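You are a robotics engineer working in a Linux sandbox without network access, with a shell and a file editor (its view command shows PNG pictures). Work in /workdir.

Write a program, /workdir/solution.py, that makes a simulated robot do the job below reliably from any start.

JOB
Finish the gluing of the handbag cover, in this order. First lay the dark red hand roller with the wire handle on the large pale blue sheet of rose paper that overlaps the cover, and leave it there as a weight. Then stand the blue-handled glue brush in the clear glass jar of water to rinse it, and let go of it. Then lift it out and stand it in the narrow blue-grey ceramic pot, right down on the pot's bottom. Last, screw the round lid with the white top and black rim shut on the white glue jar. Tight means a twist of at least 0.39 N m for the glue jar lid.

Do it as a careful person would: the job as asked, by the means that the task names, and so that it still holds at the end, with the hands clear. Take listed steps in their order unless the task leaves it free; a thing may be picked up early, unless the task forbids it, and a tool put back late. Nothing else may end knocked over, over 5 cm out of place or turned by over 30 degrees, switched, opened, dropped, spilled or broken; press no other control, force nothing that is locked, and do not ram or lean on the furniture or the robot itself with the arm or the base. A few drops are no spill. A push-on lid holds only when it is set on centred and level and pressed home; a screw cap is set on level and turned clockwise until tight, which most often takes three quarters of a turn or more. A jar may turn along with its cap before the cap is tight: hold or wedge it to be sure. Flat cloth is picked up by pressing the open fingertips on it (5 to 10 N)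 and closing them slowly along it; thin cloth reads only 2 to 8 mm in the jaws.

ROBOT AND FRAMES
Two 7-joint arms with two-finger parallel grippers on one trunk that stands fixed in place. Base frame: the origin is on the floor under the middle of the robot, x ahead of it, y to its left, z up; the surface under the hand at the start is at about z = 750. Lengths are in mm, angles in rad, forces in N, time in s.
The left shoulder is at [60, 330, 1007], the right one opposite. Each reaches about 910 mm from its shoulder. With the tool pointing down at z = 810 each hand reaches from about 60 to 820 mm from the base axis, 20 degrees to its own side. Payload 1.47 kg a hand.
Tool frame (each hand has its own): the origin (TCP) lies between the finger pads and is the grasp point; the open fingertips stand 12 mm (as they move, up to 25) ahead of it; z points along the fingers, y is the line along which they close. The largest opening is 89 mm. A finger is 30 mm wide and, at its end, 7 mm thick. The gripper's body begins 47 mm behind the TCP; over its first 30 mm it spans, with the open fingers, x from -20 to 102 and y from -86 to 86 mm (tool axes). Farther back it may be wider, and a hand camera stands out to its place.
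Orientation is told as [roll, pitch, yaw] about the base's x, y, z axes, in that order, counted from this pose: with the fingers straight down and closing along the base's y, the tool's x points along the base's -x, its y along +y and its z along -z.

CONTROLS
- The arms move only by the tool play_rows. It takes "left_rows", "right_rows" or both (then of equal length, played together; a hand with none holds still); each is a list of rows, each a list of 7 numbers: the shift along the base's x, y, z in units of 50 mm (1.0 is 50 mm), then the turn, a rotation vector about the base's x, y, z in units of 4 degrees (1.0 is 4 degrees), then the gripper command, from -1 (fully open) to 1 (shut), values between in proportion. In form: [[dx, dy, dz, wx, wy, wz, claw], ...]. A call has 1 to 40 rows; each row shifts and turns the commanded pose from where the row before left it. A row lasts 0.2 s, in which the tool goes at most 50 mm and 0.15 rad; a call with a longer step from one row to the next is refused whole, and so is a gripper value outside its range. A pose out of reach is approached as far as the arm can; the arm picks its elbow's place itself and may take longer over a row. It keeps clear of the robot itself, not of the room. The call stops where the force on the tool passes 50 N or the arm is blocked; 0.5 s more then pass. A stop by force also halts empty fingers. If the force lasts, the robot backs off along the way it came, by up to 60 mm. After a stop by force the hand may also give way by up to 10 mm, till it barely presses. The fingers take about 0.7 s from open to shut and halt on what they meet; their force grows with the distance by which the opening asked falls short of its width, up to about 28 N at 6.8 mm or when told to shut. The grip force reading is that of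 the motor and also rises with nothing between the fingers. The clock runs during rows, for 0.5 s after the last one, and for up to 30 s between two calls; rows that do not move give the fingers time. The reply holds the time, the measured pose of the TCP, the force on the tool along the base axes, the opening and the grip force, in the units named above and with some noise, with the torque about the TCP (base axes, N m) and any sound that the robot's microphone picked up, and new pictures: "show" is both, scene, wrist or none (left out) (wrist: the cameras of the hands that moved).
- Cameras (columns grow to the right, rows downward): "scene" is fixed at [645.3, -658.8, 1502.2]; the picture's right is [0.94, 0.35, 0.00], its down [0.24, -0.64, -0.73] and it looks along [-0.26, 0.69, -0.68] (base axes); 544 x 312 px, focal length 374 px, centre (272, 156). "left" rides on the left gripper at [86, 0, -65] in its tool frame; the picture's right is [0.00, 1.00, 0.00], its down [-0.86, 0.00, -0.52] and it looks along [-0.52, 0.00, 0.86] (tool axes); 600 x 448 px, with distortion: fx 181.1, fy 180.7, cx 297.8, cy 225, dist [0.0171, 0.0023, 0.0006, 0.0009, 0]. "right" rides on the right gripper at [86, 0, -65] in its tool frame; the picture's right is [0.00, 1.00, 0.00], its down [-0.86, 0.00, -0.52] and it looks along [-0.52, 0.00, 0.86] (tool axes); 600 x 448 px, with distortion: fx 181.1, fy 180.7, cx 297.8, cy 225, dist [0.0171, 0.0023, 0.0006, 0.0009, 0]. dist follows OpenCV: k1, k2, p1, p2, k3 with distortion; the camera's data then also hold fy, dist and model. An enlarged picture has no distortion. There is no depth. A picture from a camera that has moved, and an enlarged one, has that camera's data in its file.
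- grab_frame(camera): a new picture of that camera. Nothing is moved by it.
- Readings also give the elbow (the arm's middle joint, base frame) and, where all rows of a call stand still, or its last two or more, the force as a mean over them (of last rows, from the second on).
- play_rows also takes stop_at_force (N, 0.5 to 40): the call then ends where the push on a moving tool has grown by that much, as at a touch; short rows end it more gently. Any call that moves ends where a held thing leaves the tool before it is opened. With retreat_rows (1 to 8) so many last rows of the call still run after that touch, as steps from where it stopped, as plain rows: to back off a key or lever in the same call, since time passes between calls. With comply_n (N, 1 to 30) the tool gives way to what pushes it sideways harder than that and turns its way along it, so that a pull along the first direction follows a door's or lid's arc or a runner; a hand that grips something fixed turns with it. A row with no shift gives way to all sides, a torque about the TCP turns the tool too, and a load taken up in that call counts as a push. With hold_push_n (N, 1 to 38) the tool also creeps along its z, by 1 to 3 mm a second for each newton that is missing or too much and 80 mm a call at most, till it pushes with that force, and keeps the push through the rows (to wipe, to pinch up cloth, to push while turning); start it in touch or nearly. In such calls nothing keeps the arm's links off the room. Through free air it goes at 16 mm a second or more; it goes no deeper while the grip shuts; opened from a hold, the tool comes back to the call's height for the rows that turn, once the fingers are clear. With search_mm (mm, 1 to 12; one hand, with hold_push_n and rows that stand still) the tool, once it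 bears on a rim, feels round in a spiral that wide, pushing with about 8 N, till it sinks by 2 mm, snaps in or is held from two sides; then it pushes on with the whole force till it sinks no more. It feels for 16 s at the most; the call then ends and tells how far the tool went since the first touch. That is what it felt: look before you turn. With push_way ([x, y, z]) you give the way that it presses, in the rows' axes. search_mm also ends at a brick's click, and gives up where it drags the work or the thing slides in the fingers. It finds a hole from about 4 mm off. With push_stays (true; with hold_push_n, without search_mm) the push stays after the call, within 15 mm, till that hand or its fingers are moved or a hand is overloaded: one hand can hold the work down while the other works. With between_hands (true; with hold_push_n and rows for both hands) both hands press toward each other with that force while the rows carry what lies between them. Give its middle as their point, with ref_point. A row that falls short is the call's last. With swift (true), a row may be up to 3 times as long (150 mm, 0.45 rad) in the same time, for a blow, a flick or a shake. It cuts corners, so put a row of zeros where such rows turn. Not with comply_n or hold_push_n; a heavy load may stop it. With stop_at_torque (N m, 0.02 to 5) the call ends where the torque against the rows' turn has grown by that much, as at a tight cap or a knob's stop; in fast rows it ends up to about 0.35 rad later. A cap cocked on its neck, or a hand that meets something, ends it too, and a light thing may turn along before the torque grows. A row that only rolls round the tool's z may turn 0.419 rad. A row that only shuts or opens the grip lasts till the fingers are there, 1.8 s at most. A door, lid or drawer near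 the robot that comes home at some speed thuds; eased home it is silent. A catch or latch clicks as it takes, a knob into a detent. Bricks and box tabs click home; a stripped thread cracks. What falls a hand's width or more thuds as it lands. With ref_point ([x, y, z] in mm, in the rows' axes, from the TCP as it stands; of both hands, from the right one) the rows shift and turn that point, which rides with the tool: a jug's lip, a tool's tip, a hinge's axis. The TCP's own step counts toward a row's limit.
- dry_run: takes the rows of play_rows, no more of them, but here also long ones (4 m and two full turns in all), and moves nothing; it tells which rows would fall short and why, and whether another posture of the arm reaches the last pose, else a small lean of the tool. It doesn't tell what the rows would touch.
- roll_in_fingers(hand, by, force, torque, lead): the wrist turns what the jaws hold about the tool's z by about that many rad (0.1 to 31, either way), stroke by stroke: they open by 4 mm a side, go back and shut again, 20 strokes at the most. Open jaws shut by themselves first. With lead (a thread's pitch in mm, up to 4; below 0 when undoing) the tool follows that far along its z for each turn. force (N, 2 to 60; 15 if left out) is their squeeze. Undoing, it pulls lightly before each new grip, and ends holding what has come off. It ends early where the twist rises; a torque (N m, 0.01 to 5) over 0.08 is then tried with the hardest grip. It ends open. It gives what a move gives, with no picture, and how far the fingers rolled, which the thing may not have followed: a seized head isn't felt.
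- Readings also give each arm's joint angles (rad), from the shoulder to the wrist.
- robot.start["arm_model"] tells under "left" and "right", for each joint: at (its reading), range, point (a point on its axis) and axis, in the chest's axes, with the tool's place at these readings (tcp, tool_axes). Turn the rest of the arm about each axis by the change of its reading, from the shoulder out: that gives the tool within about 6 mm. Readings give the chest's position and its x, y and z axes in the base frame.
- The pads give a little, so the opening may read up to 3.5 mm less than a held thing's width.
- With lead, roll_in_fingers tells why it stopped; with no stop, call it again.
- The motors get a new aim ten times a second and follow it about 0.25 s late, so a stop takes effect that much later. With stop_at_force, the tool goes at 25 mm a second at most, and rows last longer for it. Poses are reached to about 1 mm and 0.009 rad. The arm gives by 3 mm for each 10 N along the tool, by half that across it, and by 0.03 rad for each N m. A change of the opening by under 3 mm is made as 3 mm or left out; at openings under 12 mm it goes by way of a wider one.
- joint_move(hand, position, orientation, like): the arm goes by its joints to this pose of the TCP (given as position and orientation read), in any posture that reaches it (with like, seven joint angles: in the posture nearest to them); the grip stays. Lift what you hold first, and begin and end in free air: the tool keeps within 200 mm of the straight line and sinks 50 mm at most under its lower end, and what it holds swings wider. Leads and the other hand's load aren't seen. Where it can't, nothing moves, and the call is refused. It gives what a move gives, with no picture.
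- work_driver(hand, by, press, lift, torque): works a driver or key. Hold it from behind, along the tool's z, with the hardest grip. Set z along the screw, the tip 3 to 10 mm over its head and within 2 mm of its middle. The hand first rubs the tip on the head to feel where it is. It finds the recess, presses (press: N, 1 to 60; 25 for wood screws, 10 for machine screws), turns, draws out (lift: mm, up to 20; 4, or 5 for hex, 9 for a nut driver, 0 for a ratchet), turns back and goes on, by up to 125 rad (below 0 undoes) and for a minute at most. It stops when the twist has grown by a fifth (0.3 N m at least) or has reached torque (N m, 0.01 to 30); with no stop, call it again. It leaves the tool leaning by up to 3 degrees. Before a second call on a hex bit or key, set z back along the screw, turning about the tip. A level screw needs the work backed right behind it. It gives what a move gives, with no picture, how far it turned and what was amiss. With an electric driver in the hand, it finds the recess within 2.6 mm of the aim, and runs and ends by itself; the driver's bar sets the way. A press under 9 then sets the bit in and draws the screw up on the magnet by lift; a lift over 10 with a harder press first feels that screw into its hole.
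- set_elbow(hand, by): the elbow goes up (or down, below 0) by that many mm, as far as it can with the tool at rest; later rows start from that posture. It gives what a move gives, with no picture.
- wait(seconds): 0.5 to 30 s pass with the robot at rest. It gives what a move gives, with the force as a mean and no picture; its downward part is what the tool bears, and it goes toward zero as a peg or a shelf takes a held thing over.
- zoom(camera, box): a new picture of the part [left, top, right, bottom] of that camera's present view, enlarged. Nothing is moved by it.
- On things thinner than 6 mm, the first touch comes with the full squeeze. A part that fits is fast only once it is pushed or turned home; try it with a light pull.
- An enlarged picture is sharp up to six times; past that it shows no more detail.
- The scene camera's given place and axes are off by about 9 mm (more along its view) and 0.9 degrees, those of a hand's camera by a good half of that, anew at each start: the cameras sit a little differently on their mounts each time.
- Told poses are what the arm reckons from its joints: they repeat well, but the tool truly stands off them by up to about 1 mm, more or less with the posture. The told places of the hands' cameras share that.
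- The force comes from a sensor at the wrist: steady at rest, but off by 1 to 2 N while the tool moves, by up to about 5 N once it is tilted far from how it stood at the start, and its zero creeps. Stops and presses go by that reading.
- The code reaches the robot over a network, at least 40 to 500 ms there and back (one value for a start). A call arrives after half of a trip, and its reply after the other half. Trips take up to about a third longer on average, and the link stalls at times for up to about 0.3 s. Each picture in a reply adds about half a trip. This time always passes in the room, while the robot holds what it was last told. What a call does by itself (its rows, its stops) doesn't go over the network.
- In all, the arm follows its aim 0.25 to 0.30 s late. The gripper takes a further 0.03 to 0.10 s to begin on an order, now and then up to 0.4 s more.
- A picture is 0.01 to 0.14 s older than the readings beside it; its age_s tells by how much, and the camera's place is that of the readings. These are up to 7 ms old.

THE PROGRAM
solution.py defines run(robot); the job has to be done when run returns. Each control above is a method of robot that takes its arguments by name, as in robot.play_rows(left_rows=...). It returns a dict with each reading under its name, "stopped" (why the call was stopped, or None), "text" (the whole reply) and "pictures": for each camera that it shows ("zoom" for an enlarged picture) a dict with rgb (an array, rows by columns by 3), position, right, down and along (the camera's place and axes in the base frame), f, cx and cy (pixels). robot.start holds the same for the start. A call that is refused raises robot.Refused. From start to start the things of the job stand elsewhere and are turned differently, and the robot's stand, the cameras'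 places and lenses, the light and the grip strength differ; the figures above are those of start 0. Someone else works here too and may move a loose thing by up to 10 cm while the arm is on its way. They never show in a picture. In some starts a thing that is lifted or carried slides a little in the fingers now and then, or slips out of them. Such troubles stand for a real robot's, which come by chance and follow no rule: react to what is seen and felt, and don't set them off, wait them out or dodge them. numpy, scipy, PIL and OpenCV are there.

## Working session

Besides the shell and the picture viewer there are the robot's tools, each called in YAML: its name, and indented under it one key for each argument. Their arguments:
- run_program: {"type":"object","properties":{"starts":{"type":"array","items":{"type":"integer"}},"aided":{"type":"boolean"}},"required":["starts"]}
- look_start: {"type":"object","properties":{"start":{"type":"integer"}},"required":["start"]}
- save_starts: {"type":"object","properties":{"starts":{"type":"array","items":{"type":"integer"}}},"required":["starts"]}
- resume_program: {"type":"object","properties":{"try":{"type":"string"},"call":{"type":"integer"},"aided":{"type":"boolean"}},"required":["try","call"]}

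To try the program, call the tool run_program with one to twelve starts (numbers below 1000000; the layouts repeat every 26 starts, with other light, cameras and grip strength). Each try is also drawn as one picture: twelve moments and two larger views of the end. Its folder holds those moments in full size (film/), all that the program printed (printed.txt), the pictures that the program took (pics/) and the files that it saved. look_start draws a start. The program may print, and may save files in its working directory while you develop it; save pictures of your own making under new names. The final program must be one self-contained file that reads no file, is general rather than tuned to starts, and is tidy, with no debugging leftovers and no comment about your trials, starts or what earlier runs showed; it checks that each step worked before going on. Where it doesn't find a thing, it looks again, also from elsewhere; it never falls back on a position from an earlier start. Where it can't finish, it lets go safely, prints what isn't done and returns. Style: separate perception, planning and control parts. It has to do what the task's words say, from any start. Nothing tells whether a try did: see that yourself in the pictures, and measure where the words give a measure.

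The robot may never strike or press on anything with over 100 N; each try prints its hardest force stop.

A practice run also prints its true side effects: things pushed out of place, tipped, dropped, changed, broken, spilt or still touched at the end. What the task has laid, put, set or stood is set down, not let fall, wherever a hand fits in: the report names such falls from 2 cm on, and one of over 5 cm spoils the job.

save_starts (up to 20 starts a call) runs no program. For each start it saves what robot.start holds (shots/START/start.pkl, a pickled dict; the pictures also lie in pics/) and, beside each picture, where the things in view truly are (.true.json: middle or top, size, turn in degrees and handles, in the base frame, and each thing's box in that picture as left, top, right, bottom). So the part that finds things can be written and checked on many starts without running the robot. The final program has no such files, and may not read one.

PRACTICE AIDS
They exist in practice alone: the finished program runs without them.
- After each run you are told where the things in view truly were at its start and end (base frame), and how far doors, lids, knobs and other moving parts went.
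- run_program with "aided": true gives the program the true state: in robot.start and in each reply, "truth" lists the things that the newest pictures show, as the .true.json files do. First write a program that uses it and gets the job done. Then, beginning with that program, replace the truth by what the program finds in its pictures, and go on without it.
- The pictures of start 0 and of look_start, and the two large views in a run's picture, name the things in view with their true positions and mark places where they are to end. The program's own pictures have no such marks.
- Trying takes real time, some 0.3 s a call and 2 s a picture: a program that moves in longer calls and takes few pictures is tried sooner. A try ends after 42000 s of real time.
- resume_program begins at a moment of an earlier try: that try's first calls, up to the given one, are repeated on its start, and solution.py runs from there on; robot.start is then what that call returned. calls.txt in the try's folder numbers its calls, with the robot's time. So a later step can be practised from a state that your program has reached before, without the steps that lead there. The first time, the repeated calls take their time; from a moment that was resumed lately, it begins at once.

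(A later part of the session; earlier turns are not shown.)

```bash
cd /workdir; cat src/00_head.py src/10_geometry.py src/20_views.py src/22_shapes.py
```

```text
"""Finish the gluing of the handbag cover.

The roller is laid on the rose paper, the brush is rinsed in the glass and stood
in the pot, and the lid is screwed onto the glue jar while the other hand holds it.

Parts: shapes and geometry, perception, planning, control, and the job itself.
Lengths are in mm, angles in rad, forces in N, torques in N m; poses are 4 x 4
matrices in the base frame.
"""
import itertools
import math
from collections import namedtuple
from contextlib import suppress
from functools import cache, cached_property

import cv2
import numpy as np
from scipy import ndimage
from scipy.linalg import block_diag
from scipy.spatial.distance import cdist
from scipy.spatial.transform import Rotation

deg = math.radians


class Setback(Exception):
    """A step did not go as planned; it can be tried again after a new look."""


# =============================================================================
# Shapes and geometry
# =============================================================================

TABLE = 750.0
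WORK_AREA = (120.0, -540.0), (900.0, 540.0)
UP = np.array([0.0, 0.0, 1.0])
SIDES = {"left": 1.0, "right": -1.0}
FINGERS_DOWN = np.diag([-1.0, 1.0, -1.0])
OPEN = 89.0
CAMERA_PLACE = np.array([86.0, 0.0, -65.0])  # in the tool frame

# Each thing has a frame of its own. That of a vessel, of the lid and of the paper lies in the middle
# of its underside. The roller's lies on the table under its middle, with x pointing away from the
# handle. The brush's lies where its handle is gripped, with z pointing to the bristles.
Vessel = namedtuple("Vessel", "radius height mouth")
VESSELS = {"glass": Vessel(35.0, 95.0, 32.5), "pot": Vessel(26.0, 85.0, 22.0), "jar": Vessel(33.0, 74.0, 25.0)}
VESSEL_FLOOR = 5.0
LID_RADIUS, LID_TOP_RADIUS, LID_HEIGHT = 31.0, 27.8, 12.5
LID_HOVERING, LID_SEATED, LID_HALF_ON = 87.0, 67.0, 65.5  # heights of its underside over the jar's foot
PAPER_SIZE = np.array([210.0, 148.0])
ROLLER_RADIUS, ROLLER_HANDLE = 11.0, 106.0
BRUSH_END, BRUSH_FERRULE, BRUSH_BRISTLES, BRUSH_TIP = -32.0, 95.0, 119.0, 143.0  # along its z
BRUSH_PROFILE = [-32.0, 18.0, 68.0, 95.0], [3.0, 5.3, 7.0, 5.5]  # the handle's radius along z

# The room that the things take, as cylinders: one end, the other end, the radius.
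CYLINDERS = {
    **{name: [((0, 0, 0), (0, 0, vessel.height), vessel.radius)] for name, vessel in VESSELS.items()},
    "lid": [((0, 0, 0), (0, 0, LID_HEIGHT), LID_RADIUS)],
    "roller": [((0, -46, 11), (0, 46, 11), 11.0), ((-16, -42, 8), (-16, 42, 8), 6.0),
               ((-18, 0, 9), (-ROLLER_HANDLE, 0, 9), 9.0)],
    "brush": [((0, 0, BRUSH_END), (0, 0, BRUSH_FERRULE), 6.0), ((0, 0, BRUSH_FERRULE), (0, 0, BRUSH_TIP), 10.0)],
    "paper": [],
}


def unit(v):
    v = np.asarray(v, float)
    return v / np.maximum(np.linalg.norm(v, axis=-1, keepdims=True), 1e-12)


def distance(a, b):
    return float(np.linalg.norm(np.asarray(a) - b))


def wrap(angle):
    return (angle + math.pi) % (2 * math.pi) - math.pi


def heading(azimuth):
    """Level unit vector(s) at the given azimuth(s)."""
    return np.stack([np.cos(azimuth), np.sin(azimuth), np.zeros_like(azimuth)], -1)


def azimuth_of(v):
    return math.atan2(v[1], v[0])


def raised(xy, height=0.0):
    """The point(s) that high over the table."""
    xy = np.asarray(xy, float)[..., :2]
    return np.concatenate([xy, np.full(xy.shape[:-1] + (1,), TABLE + height)], -1)


def turn(vector):
    return Rotation.from_rotvec(np.asarray(vector, float)).as_matrix()


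def turn_vector(matrix):
    return Rotation.from_matrix(matrix).as_rotvec()


def turn_between(a, b):
    """Rotation vector of the shortest turn from direction a to direction b."""
    axis = np.cross(a, b)
    sine = np.linalg.norm(axis)
    return axis * (math.atan2(sine, np.dot(a, b)) / max(sine, 1e-9))


def make_pose(rotation, point, local=(0.0, 0.0, 0.0)):
    """The pose(s) with this rotation whose point `local` lies at `point`."""
    origin = np.asarray(point, float) - rotation @ np.asarray(local, float)
    pose = np.zeros(origin.shape[:-1] + (4, 4))
    pose[..., :3, :3], pose[..., :3, 3], pose[..., 3, 3] = rotation, origin, 1.0
    return pose


def nudged(pose, twist):
    """The pose(s) after a shift and a turn about its own origin, six numbers in the base's axes."""
    return make_pose(turn(twist[..., 3:]) @ pose[:3, :3], pose[:3, 3] + twist[..., :3])


def shifted(pose, by):
    return make_pose(pose[:3, :3], pose[:3, 3] + by)


def turned(pose, vector, point):
    """The pose after a turn about an axis through `point`."""
    return make_pose(turn(vector), point, point) @ pose


def to_base(pose, points):
    """Points of a frame in the base frame; for many poses, a set of points for each."""
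    origin = pose[:3, 3] if pose.ndim == 2 else pose[:, None, :3, 3]
    return np.asarray(points, float) @ np.swapaxes(pose[..., :3, :3], -1, -2) + origin


def to_local(pose, points):
    return (np.asarray(points, float) - pose[:3, 3]) @ pose[:3, :3]


def leaning(azimuth, lean, camera_below=True):
    """Tool axes with the fingers `lean` off straight down, toward `azimuth`, closing level."""
    roll = 0.0 if camera_below else math.pi
    return turn(UP * azimuth) @ turn([0.0, -lean, 0.0]) @ turn(UP * roll) @ FINGERS_DOWN


def pose_distance(a, b):
    """How far apart two poses are, with a turn counted as at 150 mm from its axis."""
    return math.hypot(distance(a[:3, 3], b[:3, 3]), 150.0 * np.linalg.norm(turn_vector(a[:3, :3] @ b[:3, :3].T)))


def interpolate(start, goal, step, step_turn):
    """Poses on the straight way from start (left out) to goal."""
    shift = goal[:3, 3] - start[:3, 3]
    vector = turn_vector(goal[:3, :3] @ start[:3, :3].T)
    count = max(1, math.ceil(max(np.linalg.norm(shift) / step, np.linalg.norm(vector) / step_turn)))
    return [make_pose(turn(vector * k) @ start[:3, :3], start[:3, 3] + shift * k)
            for k in np.arange(1, count + 1) / count]


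def densify(path, step, step_turn):
    """The path with poses put in between, its first pose left out."""
    return [pose for a, b in zip(path, path[1:]) for pose in interpolate(a, b, step, step_turn)]


def fingertip(gap):
    """How far the fingertips stand ahead of the TCP; the fingers swing on 55 mm links."""
    return math.sqrt(55.0 ** 2 - (gap / 2 - 8.9) ** 2) - 30.0


def hand_boxes(gap):
    """The hand as boxes in the tool frame: array of (low corner, high corner)."""
    y, z = gap / 2, fingertip(gap)
    finger = [
        [(-15.5, y, z - 42), (15.5, y + 7, z)],
        [(-11, y + 7, z - 42), (11, y + 14, z - 10)],
        [(-15, y + 2, z - 58), (15, y + 27, z - 42)],
        [(-15, y - 8, z - 72), (15, y + 40, z - 58)],
        [(-8, 30, -90), (8, y + 51, z - 68)],
    ]
    mirrored = [[(a[0], -b[1], a[2]), (b[0], -a[1], b[2])] for a, b in finger]
    body = [
        [(-31, -52, -80), (31, 52, -47)],
        [(-37, -52, -150), (37, 52, -80)],
        [(-40, -53, -250), (40, 53, -150)],
        [(-58, -16, -122), (-30, 16, -82)],
        [(30, -6, -128), (80, 6, -88)],
        [(73, -14, -101), (109, 14, -67)],
    ]
    return np.array(finger + mirrored + body, float)


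def box_corners(boxes):
    """The eight corners of each box."""
    choice = np.array(list(itertools.product((0, 1), repeat=3)))
    return boxes[:, choice, np.arange(3)]


def along_z(distances):
    return np.multiply.outer(distances, UP)


def circle(count):
    return heading(np.arange(count) * 2 * math.pi / count)


def outside(excess):
    """Signed distance from a body, given by how far a point lies beyond it in each of its directions."""
    return np.linalg.norm(np.maximum(excess, 0.0), axis=-1) + np.minimum(excess.max(-1), 0.0)


def thing_distance(name, pose, points):
    """How far the points are from the thing."""
    nearest = np.full(points.shape[:-1], np.inf)
    for start, end, radius in CYLINDERS[name]:
        start, end = to_base(pose, [start, end])
        offset = points - (start + end) / 2
        along = offset @ unit(end - start)
        across = np.sqrt(np.maximum(np.einsum("...i,...i", offset, offset) - along ** 2, 0.0))
        nearest = np.minimum(nearest, outside(np.stack([across - radius, np.abs(along) - distance(start, end) / 2], -1)))
    return nearest


@cache
def thing_points(name):
    """Points all over the thing, in its frame."""
    parts = []
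    for start, end, radius in CYLINDERS[name]:
        ring = radius * circle(4 + int(radius / 2)) @ turn(turn_between(UP, np.subtract(end, start))).T
        parts.append((np.linspace(start, end, 2 + int(distance(start, end) / 14))[:, None] + ring).reshape(-1, 3))
    return np.vstack(parts)


@cache
def hand_points(gap):
    """Points all over the hand, in the tool frame."""
    parts = []
    for low, high in hand_boxes(gap):
        spacing = 13.0 if high[2] > -100 else 24.0
        grid = np.array(list(itertools.product(*(np.linspace(a, b, 2 + int((b - a) / spacing)) for a, b in zip(low, high)))))
        parts.append(grid[((grid == low) | (grid == high)).any(1)])
    return np.vstack(parts)


# =============================================================================
# Perception
# =============================================================================

def ramp(value, zero, one):
    return np.clip((value - zero) / (one - zero), 0.0, 1.0)


def table_grid(low, high, step):
    """Points of the table between two corners, as an array indexed by x, then y."""
    xs, ys = (np.arange(a, b, step) for a, b in zip(low, high))
    return raised(np.stack(np.meshgrid(xs, ys, indexing="ij"), -1))


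class Camera:
    """A hand's camera. It sits a little off its told place, by a shift and a turn in its own axes."""

    PLAY = np.array([4.0, 4.0, 7.0, 0.009, 0.009, 0.009])

    def __init__(self):
        self.offset = np.zeros(6)
        self.wood = None

    def place(self, told, change=0.0):
        offset = self.offset + change
        return told @ make_pose(turn(offset[3:]), offset[:3])

    def wood_among(self, colours):
        """The colour of the table's wood, which is the warmest one around, among these of a picture."""
        coolness = np.log(colours[:, 2] / colours[:, 0])
        warmest = np.percentile(coolness, 15) if self.wood is None else math.log(self.wood[2] / self.wood[0])
        wooden = colours[np.abs(coolness - warmest) < 0.2]
        if len(wooden) > 30:
            self.wood = np.median(wooden, 0)
        return self.wood


class View:
    """A picture, with the geometry that ties its pixels to the base frame."""

    def __init__(self, picture, camera, tool, gap):
        self.rgb, self.camera, self.tool, self.gap = picture["rgb"], camera, tool, gap
        self.focal = np.array([picture["f"], picture.get("fy", picture["f"])])
        self.centre = np.array([picture["cx"], picture["cy"]])
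        self.lens = np.array(picture.get("dist", np.zeros(5)), float)
        axes = np.array([picture["right"], picture["down"], picture["along"]]).T
        self.told = make_pose(turn(turn_vector(axes)), picture["position"])
        self.refresh()

    def refresh(self):
        """Take over what is now known of the camera's place."""
        self.pose = self.camera.place(self.told)
        self.eye = self.pose[:3, 3]
        self.unhidden = np.ones(self.rgb.shape[:2], np.float32)
        for corners in box_corners(hand_boxes(self.gap)[:11] + [[-2.0], [2.0]]):
            corners[:, 2] = np.maximum(corners[:, 2], -72.0)
            outline = cv2.convexHull(np.round(self.project(to_base(self.tool, corners))).astype(np.int32))
            cv2.fillConvexPoly(self.unhidden, outline, 0.0)

    def project(self, points):
        """Pixels of the points; far outside the picture for those that are not ahead of the camera."""
        local = to_local(self.pose, points).astype(np.float32)
        depth = np.maximum(local[..., 2], 1e-3)
        x, y = np.clip(local[..., 0] / depth, -4, 4), np.clip(local[..., 1] / depth, -4, 4)
        k1, k2, p1, p2, k3 = self.lens.tolist()
        (fx, fy), (cx, cy) = self.focal.tolist(), self.centre.tolist()
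        r2 = x * x + y * y
        radial = 1 + r2 * (k1 + r2 * (k2 + r2 * k3))
        return np.stack([cx + fx * (x * radial + 2 * p1 * x * y + p2 * (r2 + 2 * x * x)),
                         cy + fy * (y * radial + 2 * p2 * x * y + p1 * (r2 + 2 * y * y))], -1) - 0.5

    def read(self, points, *images):
        """The images (of this view's size) where the points show in them; zero outside."""
        pixels = self.project(points).reshape(-1, 2)
        rows = np.pad(pixels, ((0, 1024 - len(pixels) % 1024), (0, 0))).reshape(-1, 1024, 2)
        return [cv2.remap(image, rows, None, cv2.INTER_LINEAR).reshape((-1,) + image.shape[2:])[:len(pixels)]
                .reshape(np.shape(points)[:-1] + image.shape[2:]) for image in images]

    @cached_property
    def colours(self):
        """Maps of how well each pixel fits the things' colours, all judged against the table's wood."""
        smooth = cv2.GaussianBlur(self.rgb.astype(np.float32) + 8.0, (0, 0), 0.6)
        samples, seen = self.read(table_grid(*WORK_AREA, 8.0), smooth, self.unhidden)
        r, g, b = np.moveaxis(smooth / self.camera.wood_among(samples[seen > 0.99]), -1, 0)
        blue, green, light = np.log(b / r), np.log(g / np.sqrt(r * b)), np.log(r * g * b) / 3
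        solid = ramp(blue, 0.15, 0.7)
        red = ramp(green, -0.3, -0.55)
        not_wood = np.maximum(ramp(blue, 0.1, 0.35), red)
        streak = cv2.morphologyEx(light, cv2.MORPH_BLACKHAT, np.ones((11, 11), np.uint8))
        pale = ramp(light, 0.25, 0.5) * ramp(blue, 1.6, 1.45)
        paper = pale * ramp(blue, 0.95, 1.15)
        return {
            "tint": b - r,
            "blush": r - g,
            "not wood": not_wood,
            "clutter": not_wood * (1.0 - paper),
            "wire": np.maximum(not_wood * ramp(blue, 1.15, 1.0), ramp(blue, 0.9, 1.0) * ramp(streak, 0.08, 0.25)),
            "solid": solid,
            "red": red,
            "paper": paper,
            "lid": pale * ramp(blue, 0.8, 1.0),
            "shaded lid": ramp(light, -0.8, -0.35) * ramp(blue, 0.65, 0.9),
            "grey": solid * ramp(blue, 1.25, 1.08),
            "jar": solid * ramp(blue, 1.1, 0.98),
            "pot": ramp(blue, 0.92, 1.06) * ramp(light, 0.4, 0.0),
            "water": ramp(blue, 0.12, 0.35) * ramp(blue, 0.95, 0.75) * ramp(np.abs(light), 0.5, 0.3),
            "handle": ramp(blue, 0.7, 1.45) * ramp(light, 0.75, 0.55),
            "blue": ramp(blue, 0.95, 1.4),
        }
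# A shape tells how a thing looks from `eye`, for many poses at once. A patch is a set of points that
# have a colour, or lack it. An edge is a stretch of outline with that colour up to `depth` inside of
# it and not outside; the colour map `step` falls right at the edge.
Patch = namedtuple("Patch", "colour points lacking", defaults=[False])
Edge = namedtuple("Edge", "colour step points outward depth")


def flat_edge(colour, step, poses, points, outward, eye, depth):
    """An edge of a face that lies across the thing's z."""
    points = to_base(poses, points)
    tangents = np.cross(UP, outward) @ np.swapaxes(poses[:, :3, :3], 1, 2)
    return Edge(colour, step, points, unit(np.cross(points - eye, tangents)), depth)


def rod_sides(colour, step, centres, way, radii, eye):
    """Both sides of a round rod."""
    side = unit(np.cross(way[:, None], centres - eye))
    outward, radii = np.hstack([side, -side]), np.tile(radii, 2)
    return Edge(colour, step, np.hstack([centres, centres]) + radii[:, None] * outward, outward, radii)


def rod_end(colour, step, centres, way, radius, eye):
    """The flat end of a round rod that points along `way`."""
    ray = unit(centres - eye)
    side = unit(np.cross(way, ray))
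    outward = np.cross(ray, side)
    rim = centres + radius * unit(outward - way * np.sum(outward * way, 1, keepdims=True))
    points = rim[:, None] + np.array([[-0.2], [0.0], [0.2]]) * radius * side[:, None]
    return Edge(colour, step, points, np.repeat(outward[:, None], 3, 1), 10.0)


def joined(*edges):
    """Edges of the same colour as one."""
    depth = np.concatenate([np.broadcast_to(edge.depth, edge.points.shape[1]) for edge in edges])
    return edges[0]._replace(points=np.hstack([edge.points for edge in edges]),
                             outward=np.hstack([edge.outward for edge in edges]), depth=depth)


class Shape:
    """The defaults suit a round thing: how to search for it on the table, and what score proves it."""

    spacing, headings, convincing = 5.0, [0.0], 0.3
    lying, anchor = np.eye(3), np.zeros(3)  # its axes at heading 0; the point that a search grid places
    height = 0.0  # of that point

    @property
    def freedoms(self):
        return np.diag([30.0, 30.0, 0.0, 0.0, 0.0, 0.5])[[0, 1, 5] if len(self.headings) > 1 else [0, 1]]

    def laid(self, spots, azimuth):
        return make_pose(turn(UP * azimuth) @ self.lying, raised(spots, self.height), self.anchor)


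class VesselShape(Shape):
    """An upright round thing, given by its radii at some heights; `inner` is the colour in its mouth."""

    def __init__(self, inner, outer, profile, convincing):
        self.inner, self.outer, self.convincing = inner, outer, convincing
        self.heights, self.radii = np.array(profile).T

    def patches(self, poses):
        return [Patch(self.inner, to_base(poses, self.heights[-1] * UP + 0.55 * self.radii[-1] * circle(6))),
                Patch(self.outer, to_base(poses, along_z([0.1, 0.35, 0.6]) * self.heights[-1]))]

    def edges(self, poses, eye):
        feet, around = poses[:, :3, 3], circle(24)
        growth = 1.0 / np.maximum(eye[2] - TABLE - self.heights, 5.0)
        widest = ((((feet - eye) @ around.T)[..., None] + self.radii) * growth).argmax(-1)
        arcs = feet[:, None] + self.radii[widest, None] * around + along_z(self.heights[widest])
        away = (feet - eye)[:, :2]
        swing = np.arccos(-self.radii[0] / np.maximum(np.linalg.norm(away, axis=1, keepdims=True), self.radii[0]))
        sides = heading(np.arctan2(away[:, 1:], away[:, :1]) + swing * np.repeat([-1.0, 1.0], 4))
        walls = feet[:, None] + self.radii[0] * sides + along_z([0.2, 0.4, 0.6, 0.8] * 2) * self.heights[1]
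        return [joined(Edge(self.outer, "tint", arcs, unit(np.cross(arcs - eye, np.cross(UP, around))), 15.0),
                       Edge(self.outer, "tint", walls, sides, 15.0))]


class LidShape(Shape):
    def __init__(self, colour, convincing):
        self.colour, self.convincing = colour, convincing

    def patches(self, poses):
        return [Patch("lid", to_base(poses, LID_HEIGHT * UP + 0.6 * LID_TOP_RADIUS * circle(8))),
                Patch("lid", to_base(poses, LID_HEIGHT * UP + 1.2 * LID_RADIUS * circle(8)), lacking=True)] * (self.colour == "lid")

    def edges(self, poses, eye):
        return [flat_edge(self.colour, "tint", poses, LID_HEIGHT * UP + LID_TOP_RADIUS * circle(32), circle(32), eye, 15.0)]


class PaperShape(Shape):
    spacing, headings, convincing = 12.0, np.arange(0.0, math.pi, deg(6)), 0.45

    def patches(self, poses):
        return [Patch("paper", to_base(poses, np.vstack([35.0 * circle(8), 62.0 * circle(12)])))]

    def edges(self, poses, eye):
        outward = np.repeat(circle(4), 10, 0)
        square = outward + np.cross(UP, outward) * np.tile(np.linspace(-0.88, 0.88, 10), 4)[:, None]
        return [flat_edge("paper", "tint", poses, square * [*PAPER_SIZE / 2, 0.0] + 0.6 * UP, outward, eye, 30.0)]


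class RollerShape(Shape):
    headings, convincing = np.arange(0.0, 2 * math.pi, deg(6)), 0.15

    def patches(self, poses):
        return [Patch("red", to_base(poses, ROLLER_RADIUS * UP + 4.0 * circle(4)))]

    def edges(self, poses, eye):
        axle = to_base(poses, [(0.0, y, ROLLER_RADIUS) for y in np.linspace(-28.0, 28.0, 7)])
        across = poses[:, :3, 1]
        rubber = joined(rod_sides("red", "blush", axle[:, 1:-1], across, np.full(5, 10.0), eye),
                        rod_end("red", "blush", axle[:, 0], -across, 2.0, eye),
                        rod_end("red", "blush", axle[:, -1], across, 2.0, eye))
        wire = np.array([(-x, side * (1.2 + 0.085 * x), 9.5 - 0.075 * x) for side in (-1, 1) for x in range(32, 95, 8)])
        return [rubber, flat_edge("wire", "wire", poses, wire, np.sign(wire * [0, 1, 0]), eye, 1.7)]


class BrushShape(Shape):
    """The brush, or only its handle up to `shown` along its z."""

    headings = np.arange(0.0, 2 * math.pi, deg(5))
    lying, anchor, height = turn([0.0, deg(92.5), 0.0]), along_z(63.0), 7.0

    def __init__(self, shown, convincing):
        self.shown, self.convincing = shown, convincing

    def patches(self, poses):
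        spots = to_base(poses, [self.anchor])
        return [Patch("handle", spots), Patch("handle", spots + 20.0 * circle(8), lacking=True)] * (self.shown == BRUSH_TIP)

    def edges(self, poses, eye):
        way = poses[:, :3, 2]
        along = np.linspace(BRUSH_END + 6.0, min(self.shown, BRUSH_FERRULE) - 6.0, 12)
        end, ferrule, bristles = np.moveaxis(to_base(poses, along_z([BRUSH_END, BRUSH_FERRULE, BRUSH_BRISTLES])), 1, 0)
        sides = rod_sides("handle", "handle", to_base(poses, along_z(along)), way, np.interp(along, *BRUSH_PROFILE), eye)
        butt = rod_end("handle", "handle", end, -way, 3.0, eye)
        collar = rod_end("handle", "blue", ferrule, way, 5.0, eye)
        if self.shown < BRUSH_FERRULE:
            return [sides, butt]
        if self.shown == BRUSH_FERRULE:
            return [joined(sides, butt), collar]
        head = rod_sides("grey", "solid", to_base(poses, along_z([101.0, 107.0, 113.0])), way, np.full(3, 9.0), eye)
        return [joined(sides, butt, collar), joined(head, rod_end("grey", "solid", bristles, way, 5.0, eye))]


SHAPES = {
    "paper": PaperShape(),
    "lid": LidShape("lid", 0.55),
    "roller": RollerShape(),
    "brush": BrushShape(BRUSH_TIP, 0.15),
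    "glass": VesselShape("water", "water", [(3.0, 33.0), (43.0, 33.0)], 0.2),
    "pot": VesselShape("pot", "solid", [(0.0, 26.0), (85.0, 26.0)], 0.3),
    "jar": VesselShape("jar", "solid", [(0.0, 33.0), (55.0, 33.0), (74.0, 27.3)], 0.4),
}
CLOSED_JAR = VesselShape("lid", "solid", [(0.0, 33.0), (55.0, 33.0), (77.0, 30.0)], 0.4)
STANDING_BRUSH = {"glass": BrushShape(85.0, 0.1), "pot": BrushShape(55.0, 0.1)}
HELD_SHAPES = {"brush": BrushShape(BRUSH_FERRULE, 0.15), "lid": LidShape("shaded lid", 0.25)}
```

```bash
cd /workdir; cat src/24_fitting.py src/26_scene.py
```

```text
EDGE_NOISE = 0.002  # rad, as seen from the camera
HALO = 0.5  # by about this much light and shade make a whole outline look wider or narrower

# A fit changes a thing's pose only by its freedoms: twists, each as large as it may well be off.
Fit = namedtuple("Fit", "shape pose freedoms")
# The merit of a finding is its score, counted in the least score that is convincing.
Finding = namedtuple("Finding", "pose merit")


def pooled(readings):
    """The mean over the points and the views, made smaller where little of them is seen."""
    values, weights = np.moveaxis(np.array(readings), 1, 0)
    return (values * weights).sum((0, 2)) / np.maximum(weights.sum((0, 2)), 0.5 * values.shape[2])


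def patch_scores(views, shape, poses):
    def reading(view, patch):
        colour, seen = view.read(patch.points, view.colours[patch.colour], view.unhidden)
        return 1.0 - colour if patch.lacking else colour, seen

    return [pooled([reading(view, patch) for view in views]) for patch in shape.patches(poses)]


def edge_scores(views, shape, poses, margin):
    """For each edge: how much more of its colour lies `margin` inside of it than that far outside."""
    def reading(view, edge):
        reach = np.maximum(margin, 1.6 * np.linalg.norm(edge.points - view.eye, axis=-1) / view.focal[0])
        offsets = np.stack([-np.minimum(reach, edge.depth), reach])[..., None]
        colour, seen = view.read(edge.points + offsets * edge.outward, view.colours[edge.colour], view.unhidden)
        return colour[0] - colour[1], seen[0] * seen[1]

    readings = [[reading(view, edge) for edge in shape.edges(poses, view.eye)] for view in views]
    return [pooled(of_edge) for of_edge in zip(*readings)]


def scores(views, shape, poses, margin=3.0):
    """From 0 to 1: how well the views show the thing in each pose."""
    parts = patch_scores(views, shape, poses) + edge_scores(views, shape, poses, margin)
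    return np.prod(np.maximum(parts, 0.01), 0)


def trace_edges(view, shape, pose, reach):
    """Look across the outline for its true place: planes through the eye, in its axes, and their weights."""
    planes, weights = [], []
    for edge in shape.edges(pose[None], view.eye):
        points, outward = edge.points[0], edge.outward[0]
        pixel = np.linalg.norm(points - view.eye, axis=1) / view.focal[0]
        offsets = np.maximum(reach, 3.5 * pixel)[:, None] * np.linspace(-1.0, 1.0, 31)
        step, colour, seen = view.read(points[:, None] + offsets[..., None] * outward[:, None],
                                       view.colours[edge.step], view.colours[edge.colour], view.unhidden)
        fall = ndimage.gaussian_filter1d(-np.diff(step), 1.0, mode="nearest")
        inner = ndimage.maximum_filter1d(colour, 10, origin=4)
        outer = ndimage.minimum_filter1d(colour, 10, origin=-5)
        clarity = np.maximum(inner[:, :-1] - outer[:, 1:], 0.0)
        rows, peak = np.arange(len(points)), (fall * clarity).argmax(1)
        share = np.maximum(fall - 0.5 * fall[rows, peak, None], 0.0) * (np.abs(np.arange(30) - peak[:, None]) < 7)
        offset = (share * (offsets[:, 1:] + offsets[:, :-1]) / 2).sum(1) / (share.sum(1) + 1e-9)
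        ray = unit(points + offset[:, None] * outward - view.eye)
        planes.append(unit(outward - ray * np.sum(outward * ray, 1, keepdims=True)) @ view.pose[:3, :3])
        weights.append(ramp(clarity[rows, peak], 0.2, 0.6) * (seen.min(1) > 0.99) * (peak > 0) * (peak < 29))
    return np.vstack(planes), np.concatenate(weights)


def edge_misses(camera_pose, shape, poses, planes):
    """For each pose of the thing: the angles by which its outline misses the planes."""
    points = np.hstack([edge.points for edge in shape.edges(poses, camera_pose[:3, 3])])
    return np.sum(unit(to_local(camera_pose, points)) * planes, -1)


def robust_step(misses, slopes, weights, tolerance, drift):
    """The change of the unknowns that best removes the misses and their drift, with outliers discounted."""
    change = np.zeros(len(drift))
    for _ in range(8):
        trust = weights / (1 + ((misses + slopes @ change) / tolerance) ** 2) / EDGE_NOISE ** 2
        change = -np.linalg.solve((slopes.T * trust) @ slopes + np.eye(len(drift)), (slopes.T * trust) @ misses + drift)
    return change


def settle(views, fits, reaches, cameras=()):
    """The things' poses that fit the edges seen; the places of `cameras` are fitted along with them."""
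    ends = np.cumsum([6] * len(cameras) + [len(fit.freedoms) for fit in fits])
    columns = [slice(*pair) for pair in zip([0, *ends], ends)]
    unknown = np.zeros(ends[-1])
    for camera, column in zip(cameras, columns):
        unknown[column] = camera.offset / camera.PLAY
    tiny = 0.003
    for reach in reaches:
        misses, slopes, halos, weights = [], [], [], []
        for view, (fit, column) in itertools.product(views, zip(fits, columns[len(cameras):])):
            trials = unknown[column] + tiny * np.eye(len(fit.freedoms) + 1)[:, 1:]
            poses = nudged(fit.pose, trials @ fit.freedoms)
            planes, weight = trace_edges(view, fit.shape, poses[0], reach)
            miss = edge_misses(view.pose, fit.shape, poses, planes)
            slope = np.zeros((len(weight), len(unknown)))
            slope[:, column] = (miss[1:] - miss[0]).T / tiny
            if view.camera in cameras:
                moved = [edge_misses(view.camera.place(view.told, tiny * step), fit.shape, poses[:1], planes)[0]
                         for step in np.diag(Camera.PLAY)]
                slope[:, columns[cameras.index(view.camera)]] = (moved - miss[0]).T / tiny
            misses.append(miss[0])
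            halos.append(np.full((len(weight), 1), HALO / distance(view.eye, fit.pose[:3, 3])))
            slopes.append(slope)
            weights.append(weight)
        nearest = min(distance(view.eye, fit.pose[:3, 3]) for view in views for fit in fits)
        tolerance = max(EDGE_NOISE, 0.25 * reach / nearest)
        slopes = np.hstack([np.vstack(slopes), block_diag(*halos)])
        drift = np.pad(unknown, (0, len(halos)))
        unknown += robust_step(np.concatenate(misses), slopes, np.concatenate(weights), tolerance, drift)[:len(unknown)]
        for camera, column in zip(cameras, columns):
            camera.offset = unknown[column] * camera.PLAY
        for view in views if cameras else ():
            view.refresh()
    return [nudged(fit.pose, unknown[column] @ fit.freedoms) for fit, column in zip(fits, columns[len(cameras):])]


def best_of(findings):
    return max(findings, key=lambda finding: finding.merit)


def best_finding(views, shape, poses, freedoms, margin=3.0):
    """Settle the most promising of the poses, and tell the best one."""
    rough = scores(views, shape, poses, max(margin, 6.0)) / shape.convincing
    findings = []
    while len(findings) < 4 and rough.max() > (0.6 * best_of(findings).merit if findings else 0.0):
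        start = poses[rough.argmax()]
        rough[np.linalg.norm((poses - start)[:, :3] * [80.0, 80.0, 80.0, 1.0], axis=(1, 2)) < 20.0] = 0.0
        pose, = settle(views, [Fit(shape, start, freedoms)], (margin + 6.0, margin + 3.0, margin))
        findings.append(Finding(pose, scores(views, shape, pose[None], margin)[0] / shape.convincing))
    return best_of(findings)


def find_on_table(views, shape, low, high, margin=3.0):
    """The pose on the table, between two corners, in which the views best show the thing."""
    spots = table_grid(low, high, shape.spacing).reshape(-1, 3)
    promise = np.prod(patch_scores(views, shape, shape.laid(spots, 0.0)), 0)
    spots = spots[np.argsort(-promise)[:min(np.sum(promise >= 0.5 * promise.max()), 8000 // len(shape.headings))]]
    poses = np.vstack([shape.laid(spots, azimuth) for azimuth in shape.headings])
    return best_finding(views, shape, poses, shape.freedoms, margin)


def find_near(views, shape, pose, freedoms, counts):
    """The pose in which the views best show the thing; each freedom is searched in `counts` steps each way."""
    steps = [np.linspace(-1.0, 1.0, 2 * count + 1) * (count > 0) for count in counts]
    return best_finding(views, shape, nudged(pose, np.array(list(itertools.product(*steps))) @ freedoms), freedoms)


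def calibrate(views):
    """Find how the cameras sit, by making all views agree on the outlines of the things."""
    cameras = list(dict.fromkeys(view.camera for view in views))
    for names, margin, reaches in ((("paper", "lid"), 12.0, (25, 18, 12, 8)),
                                   (("paper", "lid", "pot", "jar", "brush"), 6.0, (10, 6, 4, 3))):
        findings = {SHAPES[name]: find_on_table(views, SHAPES[name], *WORK_AREA, margin) for name in names}
        fits = [Fit(shape, pose, shape.freedoms) for shape, (pose, merit) in findings.items() if merit > 1.0]
        if fits:
            settle(views, fits, reaches, cameras)


def map_table(views, things, step):
    """For each cell of the work area: how far it is from the table's edge, and how high clutter stands on it."""
    grid = table_grid(*WORK_AREA, step)

    def witnesses(points, colour):
        """How many views see the points, and how many of these see bare ground there."""
        maps = [view.read(points, cv2.dilate(view.colours[colour], np.ones((2, 2))), view.unhidden) for view in views]
        filled, seen = np.moveaxis(np.array(maps), 1, 0)
        return (seen > 0.99).sum(0), ((seen > 0.99) & (filled < 0.4)).sum(0)

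    seen, bare = witnesses(grid, "not wood")
    wooden = ndimage.binary_opening((bare > 0.6 * seen), iterations=2)
    table = np.zeros(wooden.shape, np.uint8)
    cv2.fillConvexPoly(table, cv2.convexHull(cv2.findNonZero(wooden.astype(np.uint8))), 1)
    inland = ndimage.distance_transform_edt(table) * step
    standing = (inland > 10.0) & (seen > 0)
    for name, pose in things.items():
        standing &= thing_distance(name, pose, grid + 6.0 * UP) > 9.0
    heights = np.zeros(standing.shape)
    for level in np.arange(3.0, 160.0, step):
        if not standing.any():
            break
        seen, bare = witnesses(grid[standing] + level * UP, "clutter")
        standing[standing] = (seen > 0) & (bare == 0)
        heights[standing] = level + step / 2
    return inland, heights


def find_standing_brush(views, name, foot):
    """The brush in the vessel that has this name and its foot there: tip on the bottom, handle against the rim."""
    vessel = VESSELS[name]
    shape, radius = STANDING_BRUSH[name], vessel.mouth - 7.0
    contacts = [(foot + (VESSEL_FLOOR + 3.0) * UP + radius * (aside * np.cross(UP, out) - back * out),
                 foot + vessel.height * UP + radius * out)
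                for out in circle(72) for back, aside in ((0.97, 0.0), (0.85, 0.4), (0.85, -0.4), (0.6, 0.0), (0.2, 0.0))]
    poses = np.array([make_pose(turn(turn_between(-UP, tip - rest)) @ FINGERS_DOWN, tip, BRUSH_TIP * UP) for tip, rest in contacts])
    best = scores(views, shape, poses, 5.0).argmax()
    (tip, rest), pose = contacts[best], poses[best]
    pivot = np.array([*tip[:2], tip[2] + distance(tip, rest) ** 2 / (rest - tip)[2]])
    turns = ((0.2 * UP, foot), (0.15 * UP, rest), (0.03 * unit(np.cross(UP, rest - tip)), pivot))
    freedoms = [[*np.cross(vector, pose[:3, 3] - centre), *vector] for vector, centre in turns]
    return best_finding(views, shape, pose[None], np.vstack([freedoms, 1.5 * np.eye(6)[:3]]))


def find_lid_on_jar(views, foot):
    pose = make_pose(np.eye(3), foot + LID_SEATED * UP)
    return find_near(views, SHAPES["lid"], pose, np.diag([4.0, 4.0, 8.0, 0.08, 0.08, 0.0])[:5], (1, 1, 2, 0, 0))


def find_held(views, name, tool, pose):
    """A thing in the fingers. It can have slid along the pads and turned about the line between them."""
    x, y, z = tool[:3, :3].T
    nil = np.zeros(3)
    if name == "brush":
        shifts = [20.0 * pose[:3, 2], 6.0 * pose[:3, 0], 2.0 * y]
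        turns, counts = [0.5 * y, 0.02 * pose[:3, 0]], (4, 1, 0, 12, 0)
    else:
        shifts, turns, counts = [9.0 * x, 6.0 * z, 2.0 * y], [0.3 * y], (3, 2, 0, 3)
    freedoms = np.array([[*shift, *nil] for shift in shifts] + [[*nil, *vector] for vector in turns])
    unmoved = best_finding(views, HELD_SHAPES[name], pose[None], 0.1 * freedoms)
    slid = find_near(views, HELD_SHAPES[name], pose, freedoms, counts)
    return slid if slid.merit > 1.3 * unmoved.merit else unmoved


class Scene:
    """What is known of the table: the poses of the job's things, and the clutter around them."""

    CELL = 5.0
    ORDER = ("paper", "glass", "pot", "jar", "roller", "brush", "lid")

    def __init__(self):
        self.poses = {}
        self.inland = self.clutter = None

    def __getitem__(self, name):
        if name not in self.poses:
            raise Setback(f"the {name} is not to be seen")
        return self.poses[name]

    def place(self, name):
        return self[name][:3, 3]

    def survey(self, views):
        """Take everything in anew."""
        self.poses = {}
        for name in self.ORDER:
            finding = self._search(views, name)
            if finding.merit > 1.0:
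                self.poses[name] = finding.pose
        self.set_table(*map_table(views, self.poses, self.CELL))

    def set_table(self, inland, heights):
        self.inland = inland
        levels = np.arange(0.0, 220.0, self.CELL)
        self.clutter = (ndimage.distance_transform_edt(levels >= heights[..., None]) * self.CELL).astype(np.float32)

    def _search(self, views, name):
        findings = [find_on_table(views, SHAPES[name], *WORK_AREA)]
        if name == "brush":
            findings += [find_standing_brush(views, vessel, self.place(vessel)) for vessel in STANDING_BRUSH if vessel in self.poses]
        if name == "jar":
            findings.append(find_on_table(views, CLOSED_JAR, *WORK_AREA))
        if name == "lid" and "jar" in self.poses:
            findings.append(find_lid_on_jar(views, self.place("jar")))
        return best_of(findings)

    def _trace(self, views, name):
        """The thing where it was, or else around there."""
        vessel = self.vessel_of_brush()
        if name == "brush" and vessel:
            self.review(views, vessel)
            return find_standing_brush(views, vessel, self.place(vessel))
        if name == "lid" and self.lid_on_jar():
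            return find_lid_on_jar(views, self.place("jar"))
        shape = CLOSED_JAR if name == "jar" and self.lid_on_jar() else SHAPES[name]
        finding = best_finding(views, shape, self[name][None], shape.freedoms)
        if finding.merit < 1.5:
            around = find_on_table(views, shape, self.place(name)[:2] - 140.0, self.place(name)[:2] + 140.0)
            if around.merit > max(1.0, 1.3 * finding.merit):
                return around
        return finding

    def review(self, views, name):
        """Look for a thing that was seen before. How far it has moved; None if it is not seen."""
        before, finding = self.place(name), self._trace(views, name)
        if finding.merit < 0.6:
            return None
        self.put(name, finding.pose)
        return distance(self.place(name), before)

    def put(self, name, pose):
        """Note the thing's new pose; what stands in it or lies on it has gone along."""
        rider = "brush" if name == self.vessel_of_brush() else "lid" if name == "jar" and self.lid_on_jar() else None
        if rider:
            self.poses[rider] = shifted(self[rider], pose[:3, 3] - self.place(name))
        self.poses[name] = pose

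    def clutter_distance(self, points):
        cells = (points - [*WORK_AREA[0], TABLE]) / self.CELL
        within = np.clip(cells, 0, np.array(self.clutter.shape) - 1)
        nearest = ndimage.map_coordinates(self.clutter, np.moveaxis(within, -1, 0), order=1)
        return nearest + np.linalg.norm(cells - within, axis=-1) * self.CELL - self.CELL / 2

    def has_room_for_jar(self, spot):
        """Whether the spot is bare table, well away from the edge and from everything else."""
        cell = (spot[:2, None] - np.reshape(WORK_AREA[0], (2, 1))) / self.CELL
        gaps = [thing_distance(name, pose, spot + 5.0 * UP) for name, pose in self.poses.items() if name != "jar"]
        return (ndimage.map_coordinates(self.inland, cell, order=1)[0] > 60.0
                and min(self.clutter_distance(spot[None])[0], *gaps) > 50.0
                and np.any(np.abs(to_local(self["paper"], spot)[:2]) > PAPER_SIZE / 2 + 40.0))

    def roller_on_paper(self):
        ends = to_local(self["paper"], to_base(self["roller"], [(0, -35, 0), (0, 35, 0), (-70, 0, 0)]))
        return bool(np.all(np.abs(ends[:, :2]) < PAPER_SIZE / 2))

    def vessel_of_brush(self):
        """The name of the vessel on whose bottom the brush stands, if any."""
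        for name in ("glass", "pot"):
            if name in self.poses and "brush" in self.poses and self["brush"][2, 2] < -0.7:
                tip = to_base(self["brush"], BRUSH_TIP * UP) - self.place(name)
                if np.linalg.norm(tip[:2]) < VESSELS[name].radius + 6.0 and tip[2] < VESSEL_FLOOR + 14.0:
                    return name
        return None

    def lid_on_jar(self):
        return ("lid" in self.poses and "jar" in self.poses
                and distance(self.place("lid"), self.place("jar") + LID_SEATED * UP) < 15.0)
```

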